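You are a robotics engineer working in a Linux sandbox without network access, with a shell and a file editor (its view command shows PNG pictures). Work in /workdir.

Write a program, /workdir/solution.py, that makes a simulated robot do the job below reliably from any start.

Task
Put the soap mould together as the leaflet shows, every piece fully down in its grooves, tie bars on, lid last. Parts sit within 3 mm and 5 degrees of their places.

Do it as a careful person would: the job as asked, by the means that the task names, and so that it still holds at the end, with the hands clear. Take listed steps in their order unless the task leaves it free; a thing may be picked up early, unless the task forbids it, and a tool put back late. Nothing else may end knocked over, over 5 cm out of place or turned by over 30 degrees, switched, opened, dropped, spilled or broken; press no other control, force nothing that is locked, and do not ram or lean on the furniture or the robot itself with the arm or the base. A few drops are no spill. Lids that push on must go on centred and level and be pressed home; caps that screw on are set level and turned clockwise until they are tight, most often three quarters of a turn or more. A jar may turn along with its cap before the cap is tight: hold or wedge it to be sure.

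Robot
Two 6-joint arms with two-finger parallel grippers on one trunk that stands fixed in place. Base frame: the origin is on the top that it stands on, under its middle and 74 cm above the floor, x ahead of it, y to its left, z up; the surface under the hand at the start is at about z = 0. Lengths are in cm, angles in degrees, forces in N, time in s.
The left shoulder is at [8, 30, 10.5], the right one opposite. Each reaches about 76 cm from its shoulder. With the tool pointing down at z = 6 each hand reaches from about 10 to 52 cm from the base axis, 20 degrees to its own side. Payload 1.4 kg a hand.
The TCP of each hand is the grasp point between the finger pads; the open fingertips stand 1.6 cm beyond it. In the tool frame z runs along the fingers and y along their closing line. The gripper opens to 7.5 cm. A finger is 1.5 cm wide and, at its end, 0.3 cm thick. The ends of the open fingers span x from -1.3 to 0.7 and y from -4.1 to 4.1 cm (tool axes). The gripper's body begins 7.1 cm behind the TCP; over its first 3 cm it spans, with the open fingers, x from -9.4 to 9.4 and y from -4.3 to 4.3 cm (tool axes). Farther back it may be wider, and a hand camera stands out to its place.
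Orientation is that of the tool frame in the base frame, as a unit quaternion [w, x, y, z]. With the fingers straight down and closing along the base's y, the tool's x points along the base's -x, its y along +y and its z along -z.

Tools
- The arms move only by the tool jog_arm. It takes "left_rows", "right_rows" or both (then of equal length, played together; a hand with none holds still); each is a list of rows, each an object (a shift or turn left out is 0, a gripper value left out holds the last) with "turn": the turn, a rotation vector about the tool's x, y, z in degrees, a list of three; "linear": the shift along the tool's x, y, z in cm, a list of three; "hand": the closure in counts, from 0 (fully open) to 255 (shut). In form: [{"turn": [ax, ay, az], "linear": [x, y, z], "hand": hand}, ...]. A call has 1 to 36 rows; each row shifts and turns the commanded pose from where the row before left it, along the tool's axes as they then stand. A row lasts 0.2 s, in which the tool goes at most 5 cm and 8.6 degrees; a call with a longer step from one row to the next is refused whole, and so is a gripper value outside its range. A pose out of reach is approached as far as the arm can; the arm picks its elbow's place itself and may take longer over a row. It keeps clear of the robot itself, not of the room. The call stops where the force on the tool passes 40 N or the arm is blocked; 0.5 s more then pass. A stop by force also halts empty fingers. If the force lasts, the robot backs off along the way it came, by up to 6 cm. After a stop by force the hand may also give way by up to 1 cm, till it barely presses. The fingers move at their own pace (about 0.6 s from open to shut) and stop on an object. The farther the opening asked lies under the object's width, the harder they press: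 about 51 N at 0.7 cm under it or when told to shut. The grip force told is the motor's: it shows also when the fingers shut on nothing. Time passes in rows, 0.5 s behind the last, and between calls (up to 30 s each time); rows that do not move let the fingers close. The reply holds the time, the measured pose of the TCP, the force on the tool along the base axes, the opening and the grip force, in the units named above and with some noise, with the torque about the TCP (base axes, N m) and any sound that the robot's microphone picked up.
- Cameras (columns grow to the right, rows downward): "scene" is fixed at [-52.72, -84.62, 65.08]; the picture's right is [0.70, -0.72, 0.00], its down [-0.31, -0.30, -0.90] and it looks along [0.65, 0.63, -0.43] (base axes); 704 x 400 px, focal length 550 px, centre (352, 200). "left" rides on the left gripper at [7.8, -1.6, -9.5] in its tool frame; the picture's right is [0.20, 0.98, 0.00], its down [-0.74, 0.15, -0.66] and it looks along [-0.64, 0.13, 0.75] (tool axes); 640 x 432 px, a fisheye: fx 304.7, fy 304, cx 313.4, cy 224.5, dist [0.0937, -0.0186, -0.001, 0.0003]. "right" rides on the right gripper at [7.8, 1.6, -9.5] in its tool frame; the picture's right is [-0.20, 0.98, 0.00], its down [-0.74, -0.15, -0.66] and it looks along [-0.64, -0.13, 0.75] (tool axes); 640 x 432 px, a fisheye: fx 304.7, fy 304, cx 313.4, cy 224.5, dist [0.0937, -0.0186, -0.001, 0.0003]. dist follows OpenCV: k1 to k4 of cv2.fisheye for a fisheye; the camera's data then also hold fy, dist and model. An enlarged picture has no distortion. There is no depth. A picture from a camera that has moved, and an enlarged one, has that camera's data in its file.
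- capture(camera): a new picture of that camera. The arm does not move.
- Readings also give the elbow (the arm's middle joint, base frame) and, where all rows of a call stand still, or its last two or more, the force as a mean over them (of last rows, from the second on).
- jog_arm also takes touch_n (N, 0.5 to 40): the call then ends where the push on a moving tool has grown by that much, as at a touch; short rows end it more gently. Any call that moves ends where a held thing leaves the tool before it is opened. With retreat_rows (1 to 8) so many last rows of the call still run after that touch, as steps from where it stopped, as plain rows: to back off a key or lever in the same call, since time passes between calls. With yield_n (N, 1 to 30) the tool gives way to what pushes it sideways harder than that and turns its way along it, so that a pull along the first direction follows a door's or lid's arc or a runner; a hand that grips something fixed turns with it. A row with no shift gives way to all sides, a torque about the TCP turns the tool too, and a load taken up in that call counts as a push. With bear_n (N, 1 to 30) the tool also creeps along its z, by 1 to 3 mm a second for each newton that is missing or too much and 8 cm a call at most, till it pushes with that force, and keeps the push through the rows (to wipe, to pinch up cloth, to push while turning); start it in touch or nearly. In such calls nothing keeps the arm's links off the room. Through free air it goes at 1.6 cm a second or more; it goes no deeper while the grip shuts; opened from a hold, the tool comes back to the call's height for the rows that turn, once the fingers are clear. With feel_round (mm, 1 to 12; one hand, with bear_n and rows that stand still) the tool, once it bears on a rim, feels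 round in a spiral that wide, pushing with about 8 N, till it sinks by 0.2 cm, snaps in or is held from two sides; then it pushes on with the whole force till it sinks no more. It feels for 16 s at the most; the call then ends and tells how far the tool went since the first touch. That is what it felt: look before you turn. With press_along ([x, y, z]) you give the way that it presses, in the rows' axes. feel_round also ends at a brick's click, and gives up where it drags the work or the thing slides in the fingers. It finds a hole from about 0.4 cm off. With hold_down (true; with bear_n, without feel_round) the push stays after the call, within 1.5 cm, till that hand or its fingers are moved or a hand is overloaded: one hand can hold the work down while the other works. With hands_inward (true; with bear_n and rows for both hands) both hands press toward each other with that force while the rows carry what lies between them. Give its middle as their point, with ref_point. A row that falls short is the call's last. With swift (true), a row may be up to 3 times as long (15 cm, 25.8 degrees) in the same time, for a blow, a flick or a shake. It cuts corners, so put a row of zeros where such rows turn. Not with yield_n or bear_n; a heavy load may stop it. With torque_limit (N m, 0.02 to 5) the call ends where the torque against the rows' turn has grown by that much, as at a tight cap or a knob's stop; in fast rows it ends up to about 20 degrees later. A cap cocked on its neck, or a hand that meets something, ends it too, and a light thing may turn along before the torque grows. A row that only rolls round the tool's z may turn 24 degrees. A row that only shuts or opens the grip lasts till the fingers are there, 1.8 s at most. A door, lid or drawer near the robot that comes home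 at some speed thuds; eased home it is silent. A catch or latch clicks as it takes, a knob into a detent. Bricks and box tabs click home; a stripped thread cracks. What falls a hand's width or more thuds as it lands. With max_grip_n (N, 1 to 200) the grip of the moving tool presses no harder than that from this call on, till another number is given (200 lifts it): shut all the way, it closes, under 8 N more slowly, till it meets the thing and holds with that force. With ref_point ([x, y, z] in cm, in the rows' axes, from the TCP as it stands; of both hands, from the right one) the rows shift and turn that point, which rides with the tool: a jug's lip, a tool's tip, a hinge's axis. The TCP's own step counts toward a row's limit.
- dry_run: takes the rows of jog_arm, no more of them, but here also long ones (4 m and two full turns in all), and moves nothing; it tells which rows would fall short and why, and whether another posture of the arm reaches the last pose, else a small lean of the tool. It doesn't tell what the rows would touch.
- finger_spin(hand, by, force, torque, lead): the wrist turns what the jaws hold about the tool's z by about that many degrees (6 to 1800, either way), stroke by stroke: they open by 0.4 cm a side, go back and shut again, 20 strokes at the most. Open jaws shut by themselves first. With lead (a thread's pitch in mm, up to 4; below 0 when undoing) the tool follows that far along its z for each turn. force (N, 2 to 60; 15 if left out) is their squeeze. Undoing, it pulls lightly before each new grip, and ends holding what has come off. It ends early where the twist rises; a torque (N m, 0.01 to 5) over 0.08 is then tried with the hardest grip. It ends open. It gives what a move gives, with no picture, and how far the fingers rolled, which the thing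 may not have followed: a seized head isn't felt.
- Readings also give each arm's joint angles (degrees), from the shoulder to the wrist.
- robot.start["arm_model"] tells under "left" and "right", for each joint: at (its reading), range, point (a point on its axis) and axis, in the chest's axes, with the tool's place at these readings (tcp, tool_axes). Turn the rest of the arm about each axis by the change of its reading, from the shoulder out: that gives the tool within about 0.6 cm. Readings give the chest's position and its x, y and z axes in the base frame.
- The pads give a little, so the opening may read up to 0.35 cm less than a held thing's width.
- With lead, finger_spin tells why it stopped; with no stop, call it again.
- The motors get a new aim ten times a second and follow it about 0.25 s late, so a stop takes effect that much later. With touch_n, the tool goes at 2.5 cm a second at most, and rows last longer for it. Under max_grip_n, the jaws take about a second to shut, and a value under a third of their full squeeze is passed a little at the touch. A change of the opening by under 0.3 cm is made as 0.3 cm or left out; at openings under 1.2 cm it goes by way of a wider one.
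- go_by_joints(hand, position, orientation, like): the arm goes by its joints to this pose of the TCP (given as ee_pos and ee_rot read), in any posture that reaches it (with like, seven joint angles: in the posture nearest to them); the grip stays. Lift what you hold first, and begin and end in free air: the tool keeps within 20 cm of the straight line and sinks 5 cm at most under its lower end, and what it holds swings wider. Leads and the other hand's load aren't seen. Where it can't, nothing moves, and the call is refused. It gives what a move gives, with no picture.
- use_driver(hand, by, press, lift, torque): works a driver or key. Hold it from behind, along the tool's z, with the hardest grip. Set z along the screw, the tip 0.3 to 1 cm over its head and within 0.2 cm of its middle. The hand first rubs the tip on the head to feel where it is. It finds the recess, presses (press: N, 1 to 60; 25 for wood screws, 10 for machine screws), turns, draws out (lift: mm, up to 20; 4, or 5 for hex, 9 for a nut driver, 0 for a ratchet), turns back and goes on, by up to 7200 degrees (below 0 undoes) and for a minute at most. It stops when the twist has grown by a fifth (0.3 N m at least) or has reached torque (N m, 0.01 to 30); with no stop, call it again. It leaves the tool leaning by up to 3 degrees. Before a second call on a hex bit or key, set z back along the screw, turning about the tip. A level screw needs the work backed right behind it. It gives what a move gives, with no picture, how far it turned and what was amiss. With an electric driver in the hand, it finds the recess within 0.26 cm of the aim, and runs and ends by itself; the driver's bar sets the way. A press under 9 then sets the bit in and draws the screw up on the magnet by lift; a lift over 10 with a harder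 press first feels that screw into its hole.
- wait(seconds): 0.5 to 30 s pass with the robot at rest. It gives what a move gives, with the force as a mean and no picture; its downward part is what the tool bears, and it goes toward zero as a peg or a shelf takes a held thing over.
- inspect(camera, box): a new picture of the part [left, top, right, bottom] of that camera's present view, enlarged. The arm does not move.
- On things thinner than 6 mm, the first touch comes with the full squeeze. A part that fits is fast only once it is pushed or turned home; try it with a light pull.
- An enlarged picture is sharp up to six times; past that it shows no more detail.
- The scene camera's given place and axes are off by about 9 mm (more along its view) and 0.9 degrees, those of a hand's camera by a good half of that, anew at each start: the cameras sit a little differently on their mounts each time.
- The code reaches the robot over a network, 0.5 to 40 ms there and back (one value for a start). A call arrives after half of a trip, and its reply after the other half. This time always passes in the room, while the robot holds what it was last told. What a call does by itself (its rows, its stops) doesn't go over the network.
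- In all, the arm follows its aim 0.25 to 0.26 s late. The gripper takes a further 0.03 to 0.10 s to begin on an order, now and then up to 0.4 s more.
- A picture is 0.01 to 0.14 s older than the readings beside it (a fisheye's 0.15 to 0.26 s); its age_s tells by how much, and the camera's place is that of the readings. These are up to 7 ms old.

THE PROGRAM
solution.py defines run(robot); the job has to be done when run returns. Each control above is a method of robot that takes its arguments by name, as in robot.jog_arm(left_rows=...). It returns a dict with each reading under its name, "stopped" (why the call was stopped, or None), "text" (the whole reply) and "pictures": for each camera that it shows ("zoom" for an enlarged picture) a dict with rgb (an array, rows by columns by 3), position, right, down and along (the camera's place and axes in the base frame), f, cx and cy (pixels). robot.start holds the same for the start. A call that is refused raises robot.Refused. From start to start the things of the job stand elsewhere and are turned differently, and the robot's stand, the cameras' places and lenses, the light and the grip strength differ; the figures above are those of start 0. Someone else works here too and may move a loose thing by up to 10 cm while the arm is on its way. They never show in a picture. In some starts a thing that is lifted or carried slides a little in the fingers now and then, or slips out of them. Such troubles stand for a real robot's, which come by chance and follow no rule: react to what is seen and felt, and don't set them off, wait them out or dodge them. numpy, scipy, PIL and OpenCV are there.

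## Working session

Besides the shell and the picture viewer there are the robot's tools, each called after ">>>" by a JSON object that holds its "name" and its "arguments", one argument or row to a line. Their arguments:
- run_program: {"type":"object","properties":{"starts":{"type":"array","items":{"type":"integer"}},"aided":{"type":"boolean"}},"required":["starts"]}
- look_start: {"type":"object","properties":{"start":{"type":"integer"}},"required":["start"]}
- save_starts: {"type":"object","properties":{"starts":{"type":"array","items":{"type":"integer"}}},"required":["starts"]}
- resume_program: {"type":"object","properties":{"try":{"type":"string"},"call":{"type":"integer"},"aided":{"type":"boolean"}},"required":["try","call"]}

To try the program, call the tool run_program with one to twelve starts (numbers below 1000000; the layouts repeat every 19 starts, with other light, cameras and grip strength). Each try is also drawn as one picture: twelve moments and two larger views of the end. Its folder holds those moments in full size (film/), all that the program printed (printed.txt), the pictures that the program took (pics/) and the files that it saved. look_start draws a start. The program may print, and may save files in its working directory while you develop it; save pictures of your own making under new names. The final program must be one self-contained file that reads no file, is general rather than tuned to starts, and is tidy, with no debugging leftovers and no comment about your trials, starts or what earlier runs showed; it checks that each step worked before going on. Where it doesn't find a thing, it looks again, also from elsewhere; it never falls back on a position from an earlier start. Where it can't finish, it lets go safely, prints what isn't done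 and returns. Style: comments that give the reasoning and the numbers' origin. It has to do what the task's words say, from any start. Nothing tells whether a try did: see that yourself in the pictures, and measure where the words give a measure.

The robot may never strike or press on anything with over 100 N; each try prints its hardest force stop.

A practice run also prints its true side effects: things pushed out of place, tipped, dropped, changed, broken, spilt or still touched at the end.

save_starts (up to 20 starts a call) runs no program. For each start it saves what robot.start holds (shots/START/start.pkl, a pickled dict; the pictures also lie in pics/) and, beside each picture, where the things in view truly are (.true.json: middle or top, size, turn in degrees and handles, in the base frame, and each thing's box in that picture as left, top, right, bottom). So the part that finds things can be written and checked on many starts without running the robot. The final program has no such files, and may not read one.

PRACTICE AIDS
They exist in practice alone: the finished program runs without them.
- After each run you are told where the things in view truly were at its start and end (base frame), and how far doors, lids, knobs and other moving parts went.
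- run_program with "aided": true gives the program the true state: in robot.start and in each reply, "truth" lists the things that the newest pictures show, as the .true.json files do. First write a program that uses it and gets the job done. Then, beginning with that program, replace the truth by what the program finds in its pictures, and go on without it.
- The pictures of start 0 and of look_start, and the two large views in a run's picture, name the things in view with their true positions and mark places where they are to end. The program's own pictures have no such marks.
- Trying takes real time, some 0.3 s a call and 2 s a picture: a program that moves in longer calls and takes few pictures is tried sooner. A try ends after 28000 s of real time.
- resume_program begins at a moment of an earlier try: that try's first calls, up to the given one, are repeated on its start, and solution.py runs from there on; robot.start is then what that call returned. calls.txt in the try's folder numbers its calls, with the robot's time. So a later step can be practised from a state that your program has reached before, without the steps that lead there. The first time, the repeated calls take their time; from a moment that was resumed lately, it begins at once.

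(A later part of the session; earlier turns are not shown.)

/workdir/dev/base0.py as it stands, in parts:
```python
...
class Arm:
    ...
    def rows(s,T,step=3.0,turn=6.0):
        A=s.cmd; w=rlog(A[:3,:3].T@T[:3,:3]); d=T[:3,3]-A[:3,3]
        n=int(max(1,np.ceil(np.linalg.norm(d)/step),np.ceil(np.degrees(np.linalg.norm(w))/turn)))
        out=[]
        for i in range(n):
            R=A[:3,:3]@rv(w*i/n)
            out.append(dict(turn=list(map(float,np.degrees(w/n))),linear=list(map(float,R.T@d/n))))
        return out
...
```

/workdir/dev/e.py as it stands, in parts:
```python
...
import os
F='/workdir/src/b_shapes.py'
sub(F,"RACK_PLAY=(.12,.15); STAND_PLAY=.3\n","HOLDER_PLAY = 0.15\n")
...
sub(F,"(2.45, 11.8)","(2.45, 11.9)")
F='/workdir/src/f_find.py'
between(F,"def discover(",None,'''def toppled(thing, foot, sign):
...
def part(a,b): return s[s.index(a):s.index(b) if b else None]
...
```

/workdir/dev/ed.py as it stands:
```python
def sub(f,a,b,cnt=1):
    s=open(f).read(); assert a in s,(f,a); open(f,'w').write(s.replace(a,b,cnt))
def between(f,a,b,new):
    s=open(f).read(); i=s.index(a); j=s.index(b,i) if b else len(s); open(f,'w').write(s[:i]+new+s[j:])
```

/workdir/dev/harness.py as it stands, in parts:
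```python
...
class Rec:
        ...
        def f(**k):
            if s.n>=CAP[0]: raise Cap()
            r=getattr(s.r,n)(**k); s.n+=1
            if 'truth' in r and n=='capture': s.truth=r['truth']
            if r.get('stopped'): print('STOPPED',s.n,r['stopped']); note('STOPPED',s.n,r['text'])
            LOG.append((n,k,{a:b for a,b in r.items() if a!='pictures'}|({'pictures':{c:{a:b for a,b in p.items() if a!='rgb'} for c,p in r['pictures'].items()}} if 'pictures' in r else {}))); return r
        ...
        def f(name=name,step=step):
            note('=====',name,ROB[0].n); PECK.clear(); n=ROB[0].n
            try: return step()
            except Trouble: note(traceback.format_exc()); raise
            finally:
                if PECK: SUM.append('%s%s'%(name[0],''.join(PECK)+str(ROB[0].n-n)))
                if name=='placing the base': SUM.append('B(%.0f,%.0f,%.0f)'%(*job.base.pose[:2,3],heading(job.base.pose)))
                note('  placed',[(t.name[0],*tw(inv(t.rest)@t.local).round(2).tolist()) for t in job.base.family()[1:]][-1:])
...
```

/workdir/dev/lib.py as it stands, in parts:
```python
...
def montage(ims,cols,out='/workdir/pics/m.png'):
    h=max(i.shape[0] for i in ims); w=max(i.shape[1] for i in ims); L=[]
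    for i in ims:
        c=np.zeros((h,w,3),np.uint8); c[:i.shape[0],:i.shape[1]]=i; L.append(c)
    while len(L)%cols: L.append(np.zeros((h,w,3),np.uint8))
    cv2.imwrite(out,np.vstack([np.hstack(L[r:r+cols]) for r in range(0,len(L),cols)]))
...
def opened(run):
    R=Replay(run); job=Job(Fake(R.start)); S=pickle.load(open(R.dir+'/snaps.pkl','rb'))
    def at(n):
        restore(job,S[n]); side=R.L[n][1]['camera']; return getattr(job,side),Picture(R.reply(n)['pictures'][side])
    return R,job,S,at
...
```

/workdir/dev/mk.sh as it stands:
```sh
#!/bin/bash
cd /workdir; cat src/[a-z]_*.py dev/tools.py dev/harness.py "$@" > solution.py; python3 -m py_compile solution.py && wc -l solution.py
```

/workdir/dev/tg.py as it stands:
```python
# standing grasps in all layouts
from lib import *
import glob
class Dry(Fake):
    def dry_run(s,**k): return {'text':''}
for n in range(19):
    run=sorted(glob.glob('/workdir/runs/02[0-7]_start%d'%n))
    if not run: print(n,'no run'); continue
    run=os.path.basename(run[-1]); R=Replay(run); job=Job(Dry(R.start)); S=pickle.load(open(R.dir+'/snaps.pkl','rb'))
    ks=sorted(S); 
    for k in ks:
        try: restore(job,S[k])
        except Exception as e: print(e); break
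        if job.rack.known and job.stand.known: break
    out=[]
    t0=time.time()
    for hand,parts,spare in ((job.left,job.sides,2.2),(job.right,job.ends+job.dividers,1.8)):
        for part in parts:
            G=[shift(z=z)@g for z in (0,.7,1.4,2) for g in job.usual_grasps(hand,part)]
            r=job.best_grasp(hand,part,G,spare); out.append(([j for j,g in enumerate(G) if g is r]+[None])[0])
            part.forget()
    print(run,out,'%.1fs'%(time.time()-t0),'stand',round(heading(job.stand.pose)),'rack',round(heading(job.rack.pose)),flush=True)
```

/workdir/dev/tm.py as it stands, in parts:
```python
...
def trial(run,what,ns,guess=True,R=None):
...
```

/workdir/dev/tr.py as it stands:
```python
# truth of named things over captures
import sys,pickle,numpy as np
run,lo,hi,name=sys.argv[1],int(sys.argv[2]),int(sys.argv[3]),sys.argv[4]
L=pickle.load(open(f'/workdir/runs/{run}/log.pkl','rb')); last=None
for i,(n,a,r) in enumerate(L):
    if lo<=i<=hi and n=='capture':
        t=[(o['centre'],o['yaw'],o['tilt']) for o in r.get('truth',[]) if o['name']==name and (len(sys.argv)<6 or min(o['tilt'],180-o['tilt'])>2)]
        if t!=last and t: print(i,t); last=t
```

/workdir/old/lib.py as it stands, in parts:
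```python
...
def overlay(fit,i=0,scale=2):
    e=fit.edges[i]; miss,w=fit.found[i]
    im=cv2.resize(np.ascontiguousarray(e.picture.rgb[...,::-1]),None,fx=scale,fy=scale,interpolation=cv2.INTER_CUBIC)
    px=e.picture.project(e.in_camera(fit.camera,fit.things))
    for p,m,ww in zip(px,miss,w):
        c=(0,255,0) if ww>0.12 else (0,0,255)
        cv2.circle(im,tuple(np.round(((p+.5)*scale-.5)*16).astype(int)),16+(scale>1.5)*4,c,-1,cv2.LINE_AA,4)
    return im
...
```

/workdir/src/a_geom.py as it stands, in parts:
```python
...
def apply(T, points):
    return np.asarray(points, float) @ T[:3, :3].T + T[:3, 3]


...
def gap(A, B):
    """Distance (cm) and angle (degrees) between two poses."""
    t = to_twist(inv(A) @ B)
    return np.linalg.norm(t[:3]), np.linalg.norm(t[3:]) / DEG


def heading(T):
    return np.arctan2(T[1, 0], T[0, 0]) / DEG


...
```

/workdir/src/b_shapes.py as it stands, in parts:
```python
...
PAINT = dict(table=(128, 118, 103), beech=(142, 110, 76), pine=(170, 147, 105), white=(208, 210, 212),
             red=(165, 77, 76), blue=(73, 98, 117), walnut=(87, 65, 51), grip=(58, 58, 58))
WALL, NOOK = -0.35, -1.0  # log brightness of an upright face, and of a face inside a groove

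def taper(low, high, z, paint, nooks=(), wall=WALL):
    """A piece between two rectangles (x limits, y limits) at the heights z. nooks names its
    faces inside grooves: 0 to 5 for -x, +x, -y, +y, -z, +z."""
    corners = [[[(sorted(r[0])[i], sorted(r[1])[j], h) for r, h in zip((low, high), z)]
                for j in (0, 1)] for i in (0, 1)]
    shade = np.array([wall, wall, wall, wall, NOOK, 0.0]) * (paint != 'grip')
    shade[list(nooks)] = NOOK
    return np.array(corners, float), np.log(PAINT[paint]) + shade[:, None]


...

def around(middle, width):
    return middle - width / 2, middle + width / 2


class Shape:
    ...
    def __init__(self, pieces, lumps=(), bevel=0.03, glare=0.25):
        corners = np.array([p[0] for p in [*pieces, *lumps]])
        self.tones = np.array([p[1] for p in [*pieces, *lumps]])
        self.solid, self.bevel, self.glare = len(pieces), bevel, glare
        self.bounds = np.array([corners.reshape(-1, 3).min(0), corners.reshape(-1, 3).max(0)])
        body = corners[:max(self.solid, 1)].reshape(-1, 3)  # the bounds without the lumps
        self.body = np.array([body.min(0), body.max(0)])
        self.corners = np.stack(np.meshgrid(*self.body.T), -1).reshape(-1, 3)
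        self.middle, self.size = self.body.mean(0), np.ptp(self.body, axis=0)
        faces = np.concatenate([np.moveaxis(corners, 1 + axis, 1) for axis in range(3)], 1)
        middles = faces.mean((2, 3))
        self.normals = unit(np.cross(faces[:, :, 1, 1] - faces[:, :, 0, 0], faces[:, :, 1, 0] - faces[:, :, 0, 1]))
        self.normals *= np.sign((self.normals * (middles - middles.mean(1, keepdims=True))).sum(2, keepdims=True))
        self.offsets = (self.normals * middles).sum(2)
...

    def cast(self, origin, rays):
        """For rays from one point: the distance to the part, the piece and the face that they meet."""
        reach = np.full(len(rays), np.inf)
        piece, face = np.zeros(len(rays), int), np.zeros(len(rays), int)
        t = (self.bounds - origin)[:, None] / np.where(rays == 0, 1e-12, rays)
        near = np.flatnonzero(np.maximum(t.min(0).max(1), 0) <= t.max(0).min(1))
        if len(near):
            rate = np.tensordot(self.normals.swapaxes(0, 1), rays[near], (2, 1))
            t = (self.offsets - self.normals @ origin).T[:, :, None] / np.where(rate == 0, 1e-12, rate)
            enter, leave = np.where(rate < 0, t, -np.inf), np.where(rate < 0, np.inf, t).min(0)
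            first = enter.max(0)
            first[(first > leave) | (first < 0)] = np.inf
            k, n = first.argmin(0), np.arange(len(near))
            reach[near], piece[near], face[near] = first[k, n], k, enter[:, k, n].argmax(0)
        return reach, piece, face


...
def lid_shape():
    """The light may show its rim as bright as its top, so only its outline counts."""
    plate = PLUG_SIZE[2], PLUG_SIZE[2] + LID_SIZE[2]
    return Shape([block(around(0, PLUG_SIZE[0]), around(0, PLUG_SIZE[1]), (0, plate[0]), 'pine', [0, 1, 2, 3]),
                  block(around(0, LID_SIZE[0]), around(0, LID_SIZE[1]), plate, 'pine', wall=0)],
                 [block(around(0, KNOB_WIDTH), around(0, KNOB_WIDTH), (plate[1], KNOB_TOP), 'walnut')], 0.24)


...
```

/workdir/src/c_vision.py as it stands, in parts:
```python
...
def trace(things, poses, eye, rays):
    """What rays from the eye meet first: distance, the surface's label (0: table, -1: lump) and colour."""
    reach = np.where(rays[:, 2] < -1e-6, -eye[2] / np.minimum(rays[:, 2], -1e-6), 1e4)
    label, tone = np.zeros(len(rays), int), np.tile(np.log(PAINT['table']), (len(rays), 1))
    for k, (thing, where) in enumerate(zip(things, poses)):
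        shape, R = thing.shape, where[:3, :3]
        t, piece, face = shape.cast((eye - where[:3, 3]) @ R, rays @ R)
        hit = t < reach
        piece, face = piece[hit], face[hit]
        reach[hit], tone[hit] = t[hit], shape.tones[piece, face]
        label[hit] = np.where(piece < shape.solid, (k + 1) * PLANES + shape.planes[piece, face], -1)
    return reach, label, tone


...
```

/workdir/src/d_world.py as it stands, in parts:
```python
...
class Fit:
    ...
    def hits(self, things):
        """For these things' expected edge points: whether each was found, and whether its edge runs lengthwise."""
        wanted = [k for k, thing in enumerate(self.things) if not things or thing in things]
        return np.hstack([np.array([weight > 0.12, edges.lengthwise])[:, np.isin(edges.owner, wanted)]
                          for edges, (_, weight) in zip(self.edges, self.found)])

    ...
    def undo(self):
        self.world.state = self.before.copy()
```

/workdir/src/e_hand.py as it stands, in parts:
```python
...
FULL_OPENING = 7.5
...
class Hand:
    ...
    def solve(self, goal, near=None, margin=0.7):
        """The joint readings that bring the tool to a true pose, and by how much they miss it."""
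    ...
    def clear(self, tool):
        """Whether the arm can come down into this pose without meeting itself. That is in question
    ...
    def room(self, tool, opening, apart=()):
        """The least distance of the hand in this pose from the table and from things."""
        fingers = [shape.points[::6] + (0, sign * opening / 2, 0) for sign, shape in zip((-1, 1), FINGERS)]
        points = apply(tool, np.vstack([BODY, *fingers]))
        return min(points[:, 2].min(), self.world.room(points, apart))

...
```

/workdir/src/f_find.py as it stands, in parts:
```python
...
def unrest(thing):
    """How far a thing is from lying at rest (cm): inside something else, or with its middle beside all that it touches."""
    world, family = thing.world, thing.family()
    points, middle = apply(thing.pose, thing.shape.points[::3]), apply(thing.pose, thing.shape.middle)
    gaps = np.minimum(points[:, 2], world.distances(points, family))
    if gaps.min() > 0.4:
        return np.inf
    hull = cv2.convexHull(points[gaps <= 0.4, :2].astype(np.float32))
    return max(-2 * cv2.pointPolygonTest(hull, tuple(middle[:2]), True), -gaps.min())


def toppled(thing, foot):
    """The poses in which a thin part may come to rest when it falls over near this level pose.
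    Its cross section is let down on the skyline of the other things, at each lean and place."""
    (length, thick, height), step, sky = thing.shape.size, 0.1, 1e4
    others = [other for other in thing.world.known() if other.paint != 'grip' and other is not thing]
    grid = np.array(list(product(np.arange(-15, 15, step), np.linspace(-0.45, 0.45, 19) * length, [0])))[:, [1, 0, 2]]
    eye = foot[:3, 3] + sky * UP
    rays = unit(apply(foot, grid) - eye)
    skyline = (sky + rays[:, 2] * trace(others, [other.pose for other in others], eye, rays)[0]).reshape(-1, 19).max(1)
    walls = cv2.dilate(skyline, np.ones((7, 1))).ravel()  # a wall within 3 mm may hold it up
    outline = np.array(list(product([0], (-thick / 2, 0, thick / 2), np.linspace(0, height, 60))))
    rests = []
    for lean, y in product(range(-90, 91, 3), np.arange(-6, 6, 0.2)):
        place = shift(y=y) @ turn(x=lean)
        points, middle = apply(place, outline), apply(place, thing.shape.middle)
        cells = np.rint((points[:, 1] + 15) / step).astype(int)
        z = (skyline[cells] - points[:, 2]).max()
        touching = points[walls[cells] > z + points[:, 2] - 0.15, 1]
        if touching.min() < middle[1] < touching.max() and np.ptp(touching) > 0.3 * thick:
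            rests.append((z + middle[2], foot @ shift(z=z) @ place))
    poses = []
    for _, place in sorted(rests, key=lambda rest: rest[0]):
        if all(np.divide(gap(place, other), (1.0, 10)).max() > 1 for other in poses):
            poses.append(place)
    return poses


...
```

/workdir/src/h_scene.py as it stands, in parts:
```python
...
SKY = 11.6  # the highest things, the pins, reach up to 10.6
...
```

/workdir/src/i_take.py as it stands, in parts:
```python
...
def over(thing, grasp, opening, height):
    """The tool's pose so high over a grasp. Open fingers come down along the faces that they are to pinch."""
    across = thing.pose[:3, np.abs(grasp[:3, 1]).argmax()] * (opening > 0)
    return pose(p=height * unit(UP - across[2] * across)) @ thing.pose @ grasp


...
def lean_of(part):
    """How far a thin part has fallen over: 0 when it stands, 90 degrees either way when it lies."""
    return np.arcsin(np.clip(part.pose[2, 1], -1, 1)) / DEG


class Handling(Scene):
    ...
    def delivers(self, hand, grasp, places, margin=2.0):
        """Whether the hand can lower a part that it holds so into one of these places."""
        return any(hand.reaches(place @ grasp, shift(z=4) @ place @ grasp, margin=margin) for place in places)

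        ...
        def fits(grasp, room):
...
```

```bash
cd /workdir && cat > /tmp/e3.py <<'E'
import sys; sys.path.insert(0,'/workdir/dev')
from ed import *
I='/workdir/src/i_take.py'
between(I,"        def fits(grasp, room):","        return next((grasp for room in",'''        def fits(grasp, room):
            width = spare and self.width(part, grasp)
            opening = min(width + spare, FULL_OPENING)
            heights = 0, 2, 8, SKY + 2 - (part.pose @ grasp)[2, 3]
            tools = [over(part, grasp, opening, height) for height in heights]
            stages = [(tool, opening) for tool in tools[:3]] + [(tools[0], width), (tools[0], (width + opening) / 2)]
            # Over the rack's far end the wrist is at its limit: it leans by a degree more for each cm of height.
            slacks = 0.05 + np.add(heights, 2) / 3 * (part in self.thin)
            return (all(hand.room(*stage, [part]) > room for stage in stages)
                    and all(hand.solve(tool, margin=3)[1] < slack for tool, slack in zip(tools, slacks))
                    and (not places or self.delivers(hand, grasp, places, 5.0))
                    and hand.clear(tools[0]))
''')
E
python3 /tmp/e3.py && cd dev && OMP_NUM_THREADS=1 python3 tg.py; (OMP_NUM_THREADS=1 V=1 python3 tm.py 028_start4 side:0 60 63 2>&1 | tail -12); cat ../runs/028_start4/printed.txt | head -20
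```

```text
026_start0 [0, 0, 0, 0, 0, 0, 0, 0, 0] 0.2s stand 0 rack -1
1 no run
023_start2 [0, 0, 0, 0, 0, 0, 0, 0, 0] 0.2s stand 3 rack 0
023_start3 [0, 0, 0, 0, 0, 0, 0, 0, 0] 0.2s stand 6 rack -1
023_start4 [0, 0, 0, 0, 0, 0, 0, 0, 0] 0.2s stand -6 rack 0
024_start5 [0, 0, 0, 0, 0, 0, 0, 0, 0] 0.3s stand -8 rack 0
022_start6 [0, 0, 0, 0, 0, 0, 0, 0, 0] 0.3s stand -6 rack 0
026_start7 [0, 0, 0, 0, 0, 0, 0, 0, 0] 0.2s stand 1 rack 2
026_start8 [0, 0, 0, 0, 0, 0, 0, 0, 0] 0.2s stand 1 rack 1
027_start9 [0, 0, 0, 0, 0, 0, 0, 0, 0] 0.3s stand -2 rack 0
024_start10 [0, 0, 0, 0, 0, 0, 0, 0, 0] 0.2s stand -3 rack 3
027_start11 [0, 0, 0, 0, 0, 0, 0, 0, 0] 0.3s stand 3 rack -1
026_start12 [0, 0, 0, 0, 0, 0, 0, 0, 0] 0.2s stand 5 rack -5
027_start13 [0, 0, 0, 0, 0, 0, 0, 0, 0] 0.3s stand -4 rack -2
027_start14 [0, 0, 0, 0, 0, 0, 0, 0, 0] 0.2s stand -1 rack 0
026_start15 [0, 0, 0, 0, 0, 0, 0, 0, 0] 0.3s stand -1 rack -2
027_start16 [0, 0, 0, 0, 0, 0, 0, 0, 0] 0.3s stand 10 rack -1
027_start17 [0, 0, 0, 0, 0, 0, 0, 0, 0] 0.2s stand 3 rack -4
026_start18 [0, 0, 0, 0, 0, 0, 0, 0, 0] 0.3s stand 8 rack 0
Traceback (most recent call last):
  File "/workdir/dev/tm.py", line 33, in <module>
    trial(sys.argv[1],sys.argv[2],[int(n) for n in sys.argv[3:]])
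    ~~~~~^^^^^^^^^^^^^^^^^^^^^^^^^^^^^^^^^^^^^^^^^^^^^^^^^^^^^^^^
  File "/workdir/dev/tm.py", line 15, in trial
    name,k=(what.split(':')+['0'])[:2]; part=getattr(job,name); part=part[int(k)] if isinstance(part,list) else part
                                             ~~~~~~~^^^^^^^^^^
AttributeError: 'Job' object has no attribute 'side'. Did you mean: 'sides'?
DROP 56 side 3 [([40.7, 50.0, 6.0], -6.0, 7), ([39.7, 46.8, 6.1], 174.0, 41)]
Trying again: the side slipped out
FIND 57 side
ERECT 64
FIND 76 side
ERECT 84
FIND 95 side
ERECT 103
FIND 114 side
ERECT 122
FIND 134 side
ERECT 142
FIND 154 side
ERECT 162
FIND 173 side
ERECT 181
FIND 192 side
ERECT 200
FIND 211 side
Stopped, because the side could not be gripped. Not done: side, side, clearing the left hand, end board, end board, divider, divider, divider, divider, divider, tie bar, tie bar, clearing the right hand, lid, clearing the left hand, clearing the right hand
```

```bash
cd /workdir/dev && rm -f ../pics/m.png; (OMP_NUM_THREADS=1 V=1 python3 tm.py 028_start4 sides:0 60 63 2>&1 | tail -12)
```

```text
    111 0.0 93 341 18 [41.66 50.24 12.52] [-0.01  0.05  1.  ] unrest 0.22 chi2 7.2
    110 0.0 54 332 15 [40.52 49.64 12.45] [-0.    0.04  1.  ] unrest 0.01 chi2 2.3
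    109 0.0 141 420 15 [40.76 48.46 12.73] [0.04 0.01 1.  ] unrest 0.67 chi2 20.0
    108 0.0 103 490 22 [40.43 49.01 12.43] [-0.   -0.1   0.99] unrest 0.46 chi2 28.7
    107 0.0 134 386 23 [40.88 48.79 10.01] [0.02 0.32 0.95] unrest 0.09 chi2 10.7
    106 0.0 134 388 18 [40.41 49.02 10.87] [-0.01  0.35  0.94] unrest 0.02 chi2 3.7
028_start4 sides:0 [60, 63] NONE
```

```bash
cd /workdir/dev && cat > /tmp/t5.py <<'E'
import sys,os; sys.path.insert(0,'/workdir/dev')
import tm
from tm import *
import lib
def dbg(l):
    t=l['thing']; ims=[]; rows=[]
    for k,(g,d,w) in enumerate(l['starts']):
        lean=np.degrees(np.arcsin(g[2,1]))
        if 25<abs(lean)<60 and apply(g,t.shape.middle)[2]<7:
            fit=l['attempt'](g,d); f,lw=fit.hits([t])
            print(k,'guess lean %.0f'%lean,apply(g,t.shape.middle),'->',f.sum(),len(f),'ends',(f&~lw).sum(),(~lw).sum(),apply(t.pose,t.shape.middle),'lean %.0f'%lean_of(t),'unrest %.2f chi2 %.1f'%(unrest(t),fit.step@fit.step))
            rows.append((f.mean(),[overlay(fit,i,1.3) for i in range(len(fit.pictures))])); fit.undo()
    rows.sort(key=lambda r:-r[0]); montage(rows[0][1],2)
lib.DEBUG=dbg
trial('028_start4','sides:0',[60,63])
E
rm -f ../pics/m.png; OMP_NUM_THREADS=1 python3 /tmp/t5.py
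```

```text
30 guess lean -57 [38.97 37.35  4.68] -> 61 556 ends 15 348 [39.02 37.25  4.73] lean -57 unrest inf chi2 6.7
31 guess lean -57 [38.97 37.35  4.68] -> 80 401 ends 25 286 [38.51 35.71  3.69] lean -61 unrest 0.70 chi2 28.3
44 guess lean 48 [40.   45.66  5.16] -> 162 265 ends 26 73 [39.9  45.61  5.22] lean 46 unrest 0.04 chi2 10.6
45 guess lean 48 [40.   45.66  5.16] -> 139 169 ends 4 34 [40.24 46.06  4.48] lean 59 unrest 0.17 chi2 7.4
48 guess lean -54 [38.76 35.67  5.57] -> 92 483 ends 15 312 [38.68 35.62  5.02] lean -55 unrest 5.21 chi2 51.6
49 guess lean -54 [38.76 35.67  5.57] -> 34 381 ends 16 302 [38.69 35.17  4.81] lean -62 unrest 0.40 chi2 5.2
50 guess lean 54 [39.96 45.3   5.74] -> 64 273 ends 23 66 [39.85 45.32  5.77] lean 53 unrest -0.02 chi2 12.6
51 guess lean 54 [39.96 45.3   5.74] -> 149 181 ends 4 34 [39.47 46.05  4.51] lean 58 unrest 0.28 chi2 12.4
52 guess lean -42 [38.73 35.38  6.02] -> 41 529 ends 14 357 [38.82 35.45  5.88] lean -42 unrest 3.86 chi2 11.3
53 guess lean -42 [38.73 35.38  6.02] -> 81 515 ends 21 351 [39.75 36.13  6.01] lean -43 unrest 4.00 chi2 8.7
62 guess lean 39 [40.05 46.04  6.2 ] -> 274 424 ends 75 80 [39.9  46.08  5.53] lean 41 unrest 1.94 chi2 92.8
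63 guess lean 39 [40.05 46.04  6.2 ] -> 277 429 ends 77 84 [39.43 45.69  5.48] lean 41 unrest 1.94 chi2 6.5
64 guess lean -57 [38.65 34.77  6.22] -> 45 464 ends 16 292 [38.6  34.84  6.27] lean -56 unrest inf chi2 7.6
65 guess lean -57 [38.65 34.77  6.22] -> 58 557 ends 14 340 [39.04 35.68  5.46] lean -59 unrest 5.57 chi2 9.9
68 guess lean 30 [40.14 46.76  6.53] -> 65 329 ends 33 85 [40.14 46.85  6.38] lean 32 unrest 0.20 chi2 11.2
69 guess lean 30 [40.14 46.76  6.53] -> 72 170 ends 9 36 [40.12 47.63  5.42] lean 32 unrest 0.57 chi2 10.8
028_start4 sides:0 [60, 63] NONE
```

View /workdir/pics/m.png

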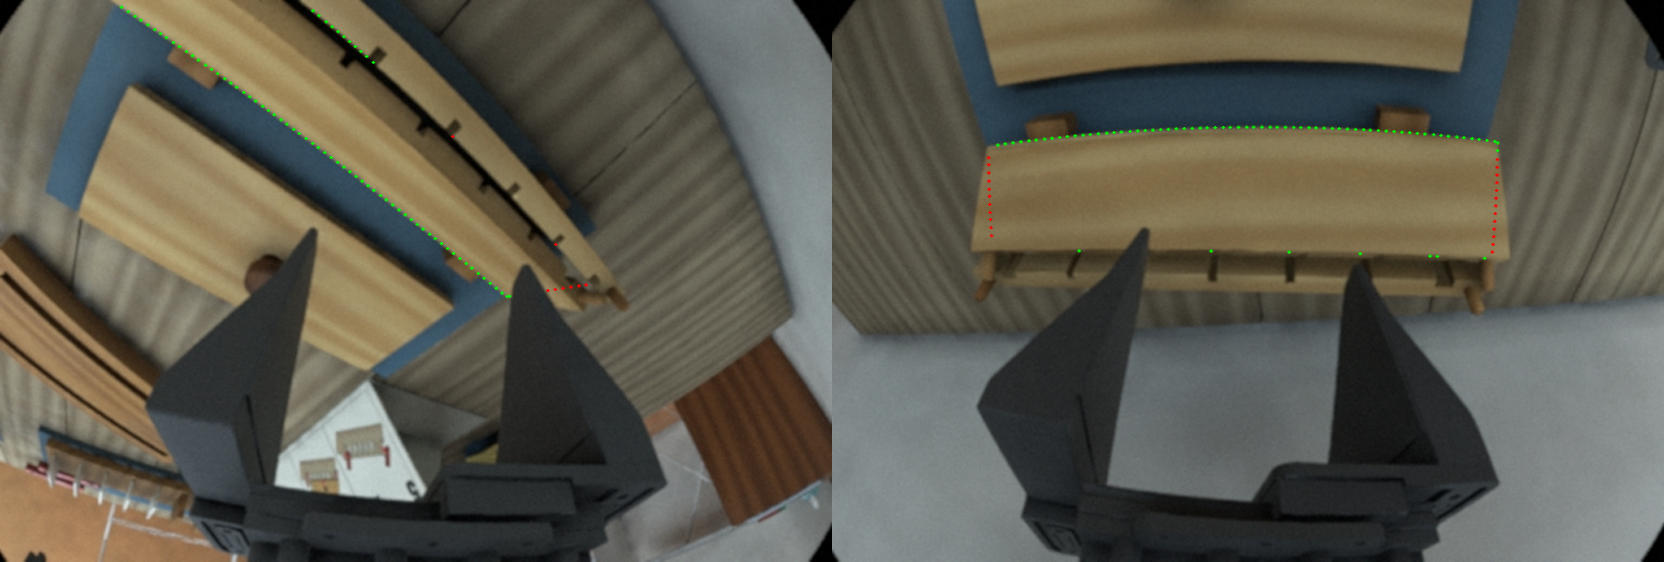

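```bash
cd /workdir && cat > /tmp/e4.py <<'E'
import sys; sys.path.insert(0,'/workdir/dev')
from ed import *
B='/workdir/src/b_shapes.py'; C='/workdir/src/c_vision.py'; F='/workdir/src/f_find.py'
between(B,"def taper(","def around(",'''def taper(low, high, z, paint, nooks=(), shaded=True):
    """A piece between two rectangles (x limits, y limits) at the heights z. nooks names its
    faces inside grooves: 0 to 5 for -x, +x, -y, +y, -z, +z."""
    corners = [[[(sorted(r[0])[i], sorted(r[1])[j], h) for r, h in zip((low, high), z)]
                for j in (0, 1)] for i in (0, 1)]
    return corners, np.log(PAINT[paint]), NOOK * np.isin(range(6), nooks), shaded and paint != 'grip'


def block(x, y, z, paint, nooks=(), shaded=True):
    return taper((x, y), (x, y), z, paint, nooks, shaded)


''')
sub(B,'''        corners = np.array([p[0] for p in [*pieces, *lumps]])
        self.tones = np.array([p[1] for p in [*pieces, *lumps]])
''','''        corners, self.paints, self.nooks, self.shaded = map(np.array, zip(*pieces, *lumps))
''')
sub(B,'''        self.bounds = np.array([corners.reshape(-1, 3).min(0), corners.reshape(-1, 3).max(0)])
''','''        self.tips = corners.reshape(-1, 3)
        self.bounds = np.array([self.tips.min(0), self.tips.max(0)])
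''')
sub(B,"'pine', wall=0)","'pine', shaded=False)")
sub(B,'''    def cast(self, origin, rays):''','''    def tones(self, piece, face, up):
        """The log colours of faces, which are the darker the less they look up."""
        shade = self.shaded[piece] * np.interp(self.normals[piece, face] @ up, (-1, 0, 1), (NOOK, WALL, 0))
        return self.paints[piece] + np.minimum(shade, self.nooks[piece, face])[:, None]

    def cast(self, origin, rays):''')
sub(C,"shape.tones[piece, face]","shape.tones(piece, face, R[2])")
sub(F,"    points, middle = apply(thing.pose, thing.shape.points[::3]), apply(thing.pose, thing.shape.middle)\n","    points = apply(thing.pose, np.vstack([thing.shape.points[::3], thing.shape.tips]))\n    middle = apply(thing.pose, thing.shape.middle)\n")
E
python3 /tmp/e4.py; cd dev; sed -i 's/rows.append((f.mean(),/rows.append((f.sum()*(f.mean()-.5),/' /tmp/t5.py; rm -f ../pics/m.png; OMP_NUM_THREADS=1 python3 /tmp/t5.py | grep -v "lean -"
```

```text
44 guess lean 48 [40.   45.66  5.16] -> 160 207 ends 24 71 [39.9  45.61  5.21] lean 46 unrest 0.05 chi2 10.2
45 guess lean 48 [40.   45.66  5.16] -> 277 322 ends 80 88 [39.46 45.57  5.48] lean 41 unrest 0.08 chi2 3.7
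50 guess lean 54 [39.96 45.3   5.74] -> 89 352 ends 28 88 [39.83 45.32  5.7 ] lean 53 unrest 0.14 chi2 12.5
51 guess lean 54 [39.96 45.3   5.74] -> 159 207 ends 25 73 [39.49 45.64  5.26] lean 46 unrest 0.06 chi2 14.7
62 guess lean 39 [40.05 46.04  6.2 ] -> 278 321 ends 77 86 [39.9  46.08  5.53] lean 41 unrest 0.07 chi2 92.5
63 guess lean 39 [40.05 46.04  6.2 ] -> 277 323 ends 78 87 [39.43 45.69  5.48] lean 41 unrest 0.08 chi2 6.4
68 guess lean 30 [40.14 46.76  6.53] -> 36 214 ends 29 84 [40.14 46.86  6.33] lean 32 unrest 0.25 chi2 13.9
69 guess lean 30 [40.14 46.76  6.53] -> 276 318 ends 76 83 [39.38 45.88  5.48] lean 41 unrest 0.08 chi2 34.1
028_start4 sides:0 [60, 63] at [39.82 46.83  6.2 ] err [0.12 0.03 0.1 ] tilt 41/41 unrest 0.08 22s
```

```bash
cd /workdir && python3 - <<'E'
import sys; sys.path.insert(0,'/workdir/dev')
from ed import *
F='/workdir/src/f_find.py'
sub(F,"def toppled(thing, foot):\n    \"\"\"The poses in which","def toppled(thing, foot, count=32):\n    \"\"\"The lowest poses in which")
sub(F,"        if all(np.divide(gap(place, other)","        if len(poses) < count and all(np.divide(gap(place, other)")
E
cd dev; grep -n "discover\|measure" ../runs/028_start6/note.txt | sed -n 5,14p | cut -c1-110; grep -n "discover\|measure" ../runs/027_start14/note.txt | cut -c1-110; cat ../runs/028_start6/printed.txt | head; (OMP_NUM_THREADS=1 python3 tm.py 028_start3 dividers:0 246 249 & OMP_NUM_THREADS=1 python3 tm.py 028_start3 dividers:0 313 316; wait)
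```

```text
42:  discover 55 side True [39.4  49.9   1.42] 174 [-0. -0.  1.]
45:  measure 61 side True [ 0.15  0.01  0.07  0.02 -0.24 -0.03] [39.25 49.9   1.48] 174 [ 0. -0.  1.]
133:  discover 145 end board True [ 47.62 -22.7    1.8 ] 90 [ 0.01 -0.15  0.99]
136:  measure 151 end board False [0.7  0.24 0.15 4.66 3.   0.59] [ 47.37 -22.     1.92] 90 [-0.04 -0.06  1.  
139:  discover 152 end board True [ 47.09 -22.49   1.7 ] 89 [-0.04 -0.01  1.  ]
141:  measure 155 end board False [ 0.    0.    0.   -0.01  0.01 -0.  ] [ 47.09 -22.48   1.7 ] 89 [-0.04 -0.01
144:  discover 156 end board True [ 49.62 -21.22   3.64] 90 [-0.   -1.   -0.07]
146:  measure 159 end board False [-0.53 -0.52  0.2   3.17  0.23 -0.21] [ 49.38 -21.74   4.14] 90 [-0.   -1.  
149:  discover 160 end board True [ 47.   -21.94   1.42] 90 [0.01 0.02 1.  ]
152:  measure 166 end board True [-0.05 -0.15 -0.02 -0.93  0.51  0.51] [ 47.15 -21.99   1.39] 91 [0. 0. 1.]
3:  discover 3 base True [26.73  6.34 -0.  ] 15 [ 0. -0.  1.]
5:  discover 5 stand True [33.65 42.54  0.  ] -2 [-0.  0.  1.]
6:  discover 5 lid True [32.62 36.87  1.47] -2 [-0.    0.01  1.  ]
9:  discover 10 rack True [ 35.32 -26.42   0.01] 0 [-0.  0.  1.]
175:stopped in row 6 (right hand): the held thing left the tool; the commanded pose is now the measured one
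178:  discover 168 end board True [ 49.08 -19.06   3.51] 78 [ 0.01 -1.    0.01]
181:  measure 174 end board True [-0.02  0.16  0.02  1.33  0.98 -1.15] [ 49.05 -19.07   3.35] 77 [ 0.03 -1.   
518:  discover 506 tie bar True [ 21.56 -37.31   1.41] 32 [-0. -0.  1.]
519:  discover 506 tie bar True [ 49.79 -37.54   1.36] 63 [-0. -0.  1.]
522:  measure 513 tie bar True [ 0.02  0.02  0.07 -0.03  0.17 -0.06] [ 21.54 -37.28   1.47] 32 [-0. -0.  1.]
550:  measure 546 tie bar True [ 0.06 -0.02 -0.01 -0.38 -0.78  0.82] [ 49.86 -37.47   1.35] 64 [ 0.   -0.01  1
592:  measure 586 lid True [ 0.02  0.06 -0.   -0.68 -0.07 -0.03] [32.32 36.79  1.43] -1 [-0.   -0.01  1.  ]
598:  discover 590 lid True [29.8  38.46  1.45] -1 [-0.  0.  1.]
601:  measure 596 lid True [-0.07 -0.03 -0.02  0.18 -0.25  0.06] [29.73 38.43  1.44] -1 [0. 0. 1.]
DROP 53 side 1 []
Trying again: the side slipped out
FIND 54 side
DROP 143 end board 2 []
Trying again: the end board slipped out
FIND 144 end board
FIND 151 end board
FIND 155 end board
FIND 159 end board
SLID 177 end board [ 0.47  0.03 -0.07  0.73 -0.47  0.11]Traceback (most recent call last):
  File "/workdir/dev/tm.py", line 33, in <module>
    trial(sys.argv[1],sys.argv[2],[int(n) for n in sys.argv[3:]])
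    ~~~~~^^^^^^^^^^^^^^^^^^^^^^^^^^^^^^^^^^^^^^^^^^^^^^^^^^^^^^^^
  File "/workdir/dev/tm.py", line 17, in trial
    hand,_=at(ns[0]); guesses=[]
           ~~^^^^^^^
  File "/workdir/dev/lib.py", line 17, in at
    restore(job,S[n]); side=R.L[n][1]['camera']; return getattr(job,side),Picture(R.reply(n)['pictures'][side])
                ~^^^
KeyError: 313
Traceback (most recent call last):
  File "/workdir/dev/tm.py", line 33, in <module>
    trial(sys.argv[1],sys.argv[2],[int(n) for n in sys.argv[3:]])
    ~~~~~^^^^^^^^^^^^^^^^^^^^^^^^^^^^^^^^^^^^^^^^^^^^^^^^^^^^^^^^
  File "/workdir/dev/tm.py", line 17, in trial
    hand,_=at(ns[0]); guesses=[]
           ~~^^^^^^^
  File "/workdir/dev/lib.py", line 17, in at
    restore(job,S[n]); side=R.L[n][1]['camera']; return getattr(job,side),Picture(R.reply(n)['pictures'][side])
                ~^^^
KeyError: 246
```

```bash
cd /workdir && dev/mk.sh dev/x9.py && cd dev && OMP_NUM_THREADS=1 python3 - <<'E'
from lib import *
R,job,S,at=opened('027_start14')
print([k for k in sorted(S) if 160<k<180])
E
OMP_NUM_THREADS=1 python3 tm.py 027_start14 ends:0 168 170 173
```

```text
2252 solution.py
[161, 163, 168, 170, 173, 177, 179]
027_start14 ends:0 [168, 170, 173] NONE
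```

```bash
cd /workdir/dev && rm -f ../pics/m.png; V=1 OMP_NUM_THREADS=1 python3 tm.py 027_start14 ends:0 168 170 173; python3 tr.py 027_start14 160 180 'end board'
```

```text
    113 5.5 38 45 12 [ 46.64 -56.04   3.78] [-0.03  1.    0.02] unrest inf chi2 3.1
    101 3.1 36 42 9 [ 47.04 -59.45   2.14] [-0.01  1.    0.03] unrest inf chi2 18.8
    112 0.0 23 116 17 [57.32 -5.77  3.89] [-0.03  1.    0.02] unrest inf chi2 7.4
    111 0.0 42 121 26 [58.68 -5.15  3.61] [-0.02  1.    0.05] unrest inf chi2 3.9
    109 0.0 25 102 22 [55.8  -4.57  4.31] [-0.    1.    0.02] unrest inf chi2 11.0
    110 0.0 26 73 15 [59.32 -1.03  2.57] [-0.05  1.   -0.06] unrest inf chi2 14.1
027_start14 ends:0 [168, 170, 173] NONE
161 [([50.5, -21.5, 4.4], 0.0, 0), ([17.9, 12.7, 5.6], -32.0, 0)]
168 [([47.6, -18.3, 3.5], 89.0, 90), ([17.9, 12.7, 5.6], -32.0, 0)]
```

```bash
cd /workdir/dev && cat > /tmp/t6.py <<'E'
import sys,os; sys.path.insert(0,'/workdir/dev')
from tm import *
import lib
W=np.array(eval(sys.argv[1]))
def dbg(l):
    t=l['thing']; rows=[]
    for k in sorted(range(len(l['starts'])),key=lambda k:np.linalg.norm(apply(l['starts'][k][0],t.shape.middle)-W))[:8]:
        g,d,w=l['starts'][k]
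        fit=l['attempt'](g,d); f,lw=fit.hits([t])
        print(k,'guess lean %.0f'%np.degrees(np.arcsin(g[2,1])),apply(g,t.shape.middle),round(heading(g)),'->',f.sum(),len(f),'ends',(f&~lw).sum(),(~lw).sum(),apply(t.pose,t.shape.middle),round(heading(t.pose)),'lean %.0f'%lean_of(t),'unrest %.2f chi2 %.1f'%(unrest(t),fit.step@fit.step),'merit %.1f'%l['merits'][k])
        rows.append((f.sum()*(f.mean()-.5),[overlay(fit,i,1) for i in range(len(fit.pictures))])); fit.undo()
    rows.sort(key=lambda r:-r[0]); montage(rows[0][1],3)
lib.DEBUG=dbg
trial(sys.argv[2],sys.argv[3],[int(n) for n in sys.argv[4:]])
E
rm -f ../pics/m.png; OMP_NUM_THREADS=1 python3 /tmp/t6.py "(46.1,-18.4,3.5)" 027_start14 ends:0 168 170 173
```

```text
24 guess lean 90 [ 45.91 -21.49   3.47] 91 -> 24 30 ends 1 6 [ 45.79 -21.48   3.46] 91 lean 90 unrest 0.44 chi2 10.0 merit 0.0
25 guess lean 90 [ 45.91 -21.49   3.47] 91 -> 10 19 ends 5 11 [ 45.44 -20.02   3.32] 91 lean 88 unrest 0.42 chi2 6.1 merit 0.0
22 guess lean -90 [ 46.51 -21.49   3.47] 91 -> 0 0 ends 0 0 [ 46.51 -21.49   3.47] 91 lean -90 unrest 0.17 chi2 0.0 merit 0.0
23 guess lean -90 [ 46.51 -21.49   3.47] 91 -> 0 0 ends 0 0 [ 46.51 -21.49   3.47] 91 lean -90 unrest 0.17 chi2 0.0 merit 0.0
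26 guess lean -90 [ 45.51 -21.5    3.47] 91 -> 23 26 ends 5 8 [ 45.47 -21.45   3.42] 91 lean -89 unrest 0.45 chi2 2.9 merit 0.0
27 guess lean -90 [ 45.51 -21.5    3.47] 91 -> 13 13 ends 4 4 [ 45.73 -20.69   2.75] 87 lean -81 unrest 0.80 chi2 12.7 merit 0.0
20 guess lean 90 [ 46.91 -21.48   3.47] 91 -> 1 1 ends 0 0 [ 46.94 -21.48   3.47] 91 lean 90 unrest 0.43 chi2 0.3 merit 0.0
21 guess lean 90 [ 46.91 -21.48   3.47] 91 -> 1 1 ends 0 0 [ 46.99 -21.48   3.46] 91 lean 90 unrest 0.43 chi2 0.0 merit 0.0
027_start14 ends:0 [168, 170, 173] NONE/tmp/t6.py:11: RuntimeWarning: Mean of empty slice.
  rows.append((f.sum()*(f.mean()-.5),[overlay(fit,i,1) for i in range(len(fit.pictures))])); fit.undo()
numpy/_core/_methods.py:144: RuntimeWarning: invalid value encountered in scalar divide
  ret = ret.dtype.type(ret / rcount)
```

View /workdir/pics/m.png

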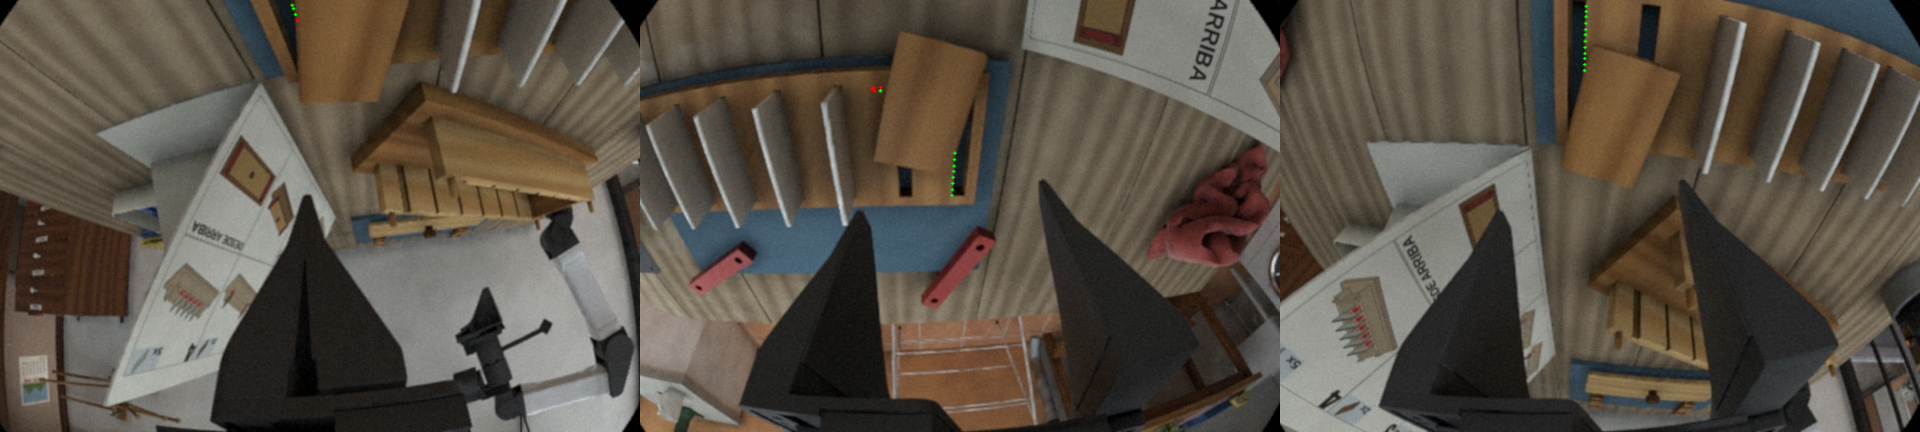

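```bash
cd /workdir/dev && rm -f ../pics/m.png; OMP_NUM_THREADS=1 python3 /tmp/t6.py "(46.1,-18.4,3.5)" 027_start14 ends:1 168 170 173 2>&1 | grep -v Warn
```

```text
110 guess lean 90 [ 46.   -18.     3.49] 74 -> 118 129 ends 59 70 [ 46.17 -18.29   3.48] 77 lean 89 unrest 0.03 chi2 1.7 merit 121.9
76 guess lean 0 [ 45.5 -18.    3. ] 74 -> 49 135 ends 22 58 [ 43.71 -18.09   3.16] 77 lean 0 unrest 0.73 chi2 7.9 merit 0.0
109 guess lean 90 [ 47.   -18.     3.49] -86 -> 78 102 ends 38 40 [ 46.35 -18.35   3.44] -101 lean 88 unrest 0.20 chi2 27.2 merit 92.4
111 guess lean 90 [ 45.5  -17.5    3.49] 54 -> 23 121 ends 13 50 [ 47.16 -18.81   3.33] 57 lean 89 unrest 0.19 chi2 5.9 merit 0.0
83 guess lean 0 [ 45.5 -18.    4.4] 22 -> 47 195 ends 20 51 [ 44.87 -18.11   4.28] 18 lean -0 unrest 0.46 chi2 3.8 merit 0.0
84 guess lean 0 [ 45.  -18.    3.7] 86 -> 58 90 ends 10 28 [ 43.02 -17.79   1.01] 77 lean -4 unrest 2.11 chi2 24.1 merit 0.0
79 guess lean 0 [ 45.  -18.    4.4] 86 -> 28 180 ends 12 67 [ 43.57 -17.66   4.4 ] 88 lean 0 unrest 0.74 chi2 3.3 merit 0.0
112 guess lean 90 [ 45.5  -17.     3.49] 34 -> 29 105 ends 14 43 [ 44.97 -17.91   2.94] 41 lean 89 unrest 0.65 chi2 10.3 merit 0.0
027_start14 ends:1 [168, 170, 173] at [ 47.59 -18.29   3.5 ] err [-0.01  0.01  0.  ] tilt 91/90 unrest 0.03 16s
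```

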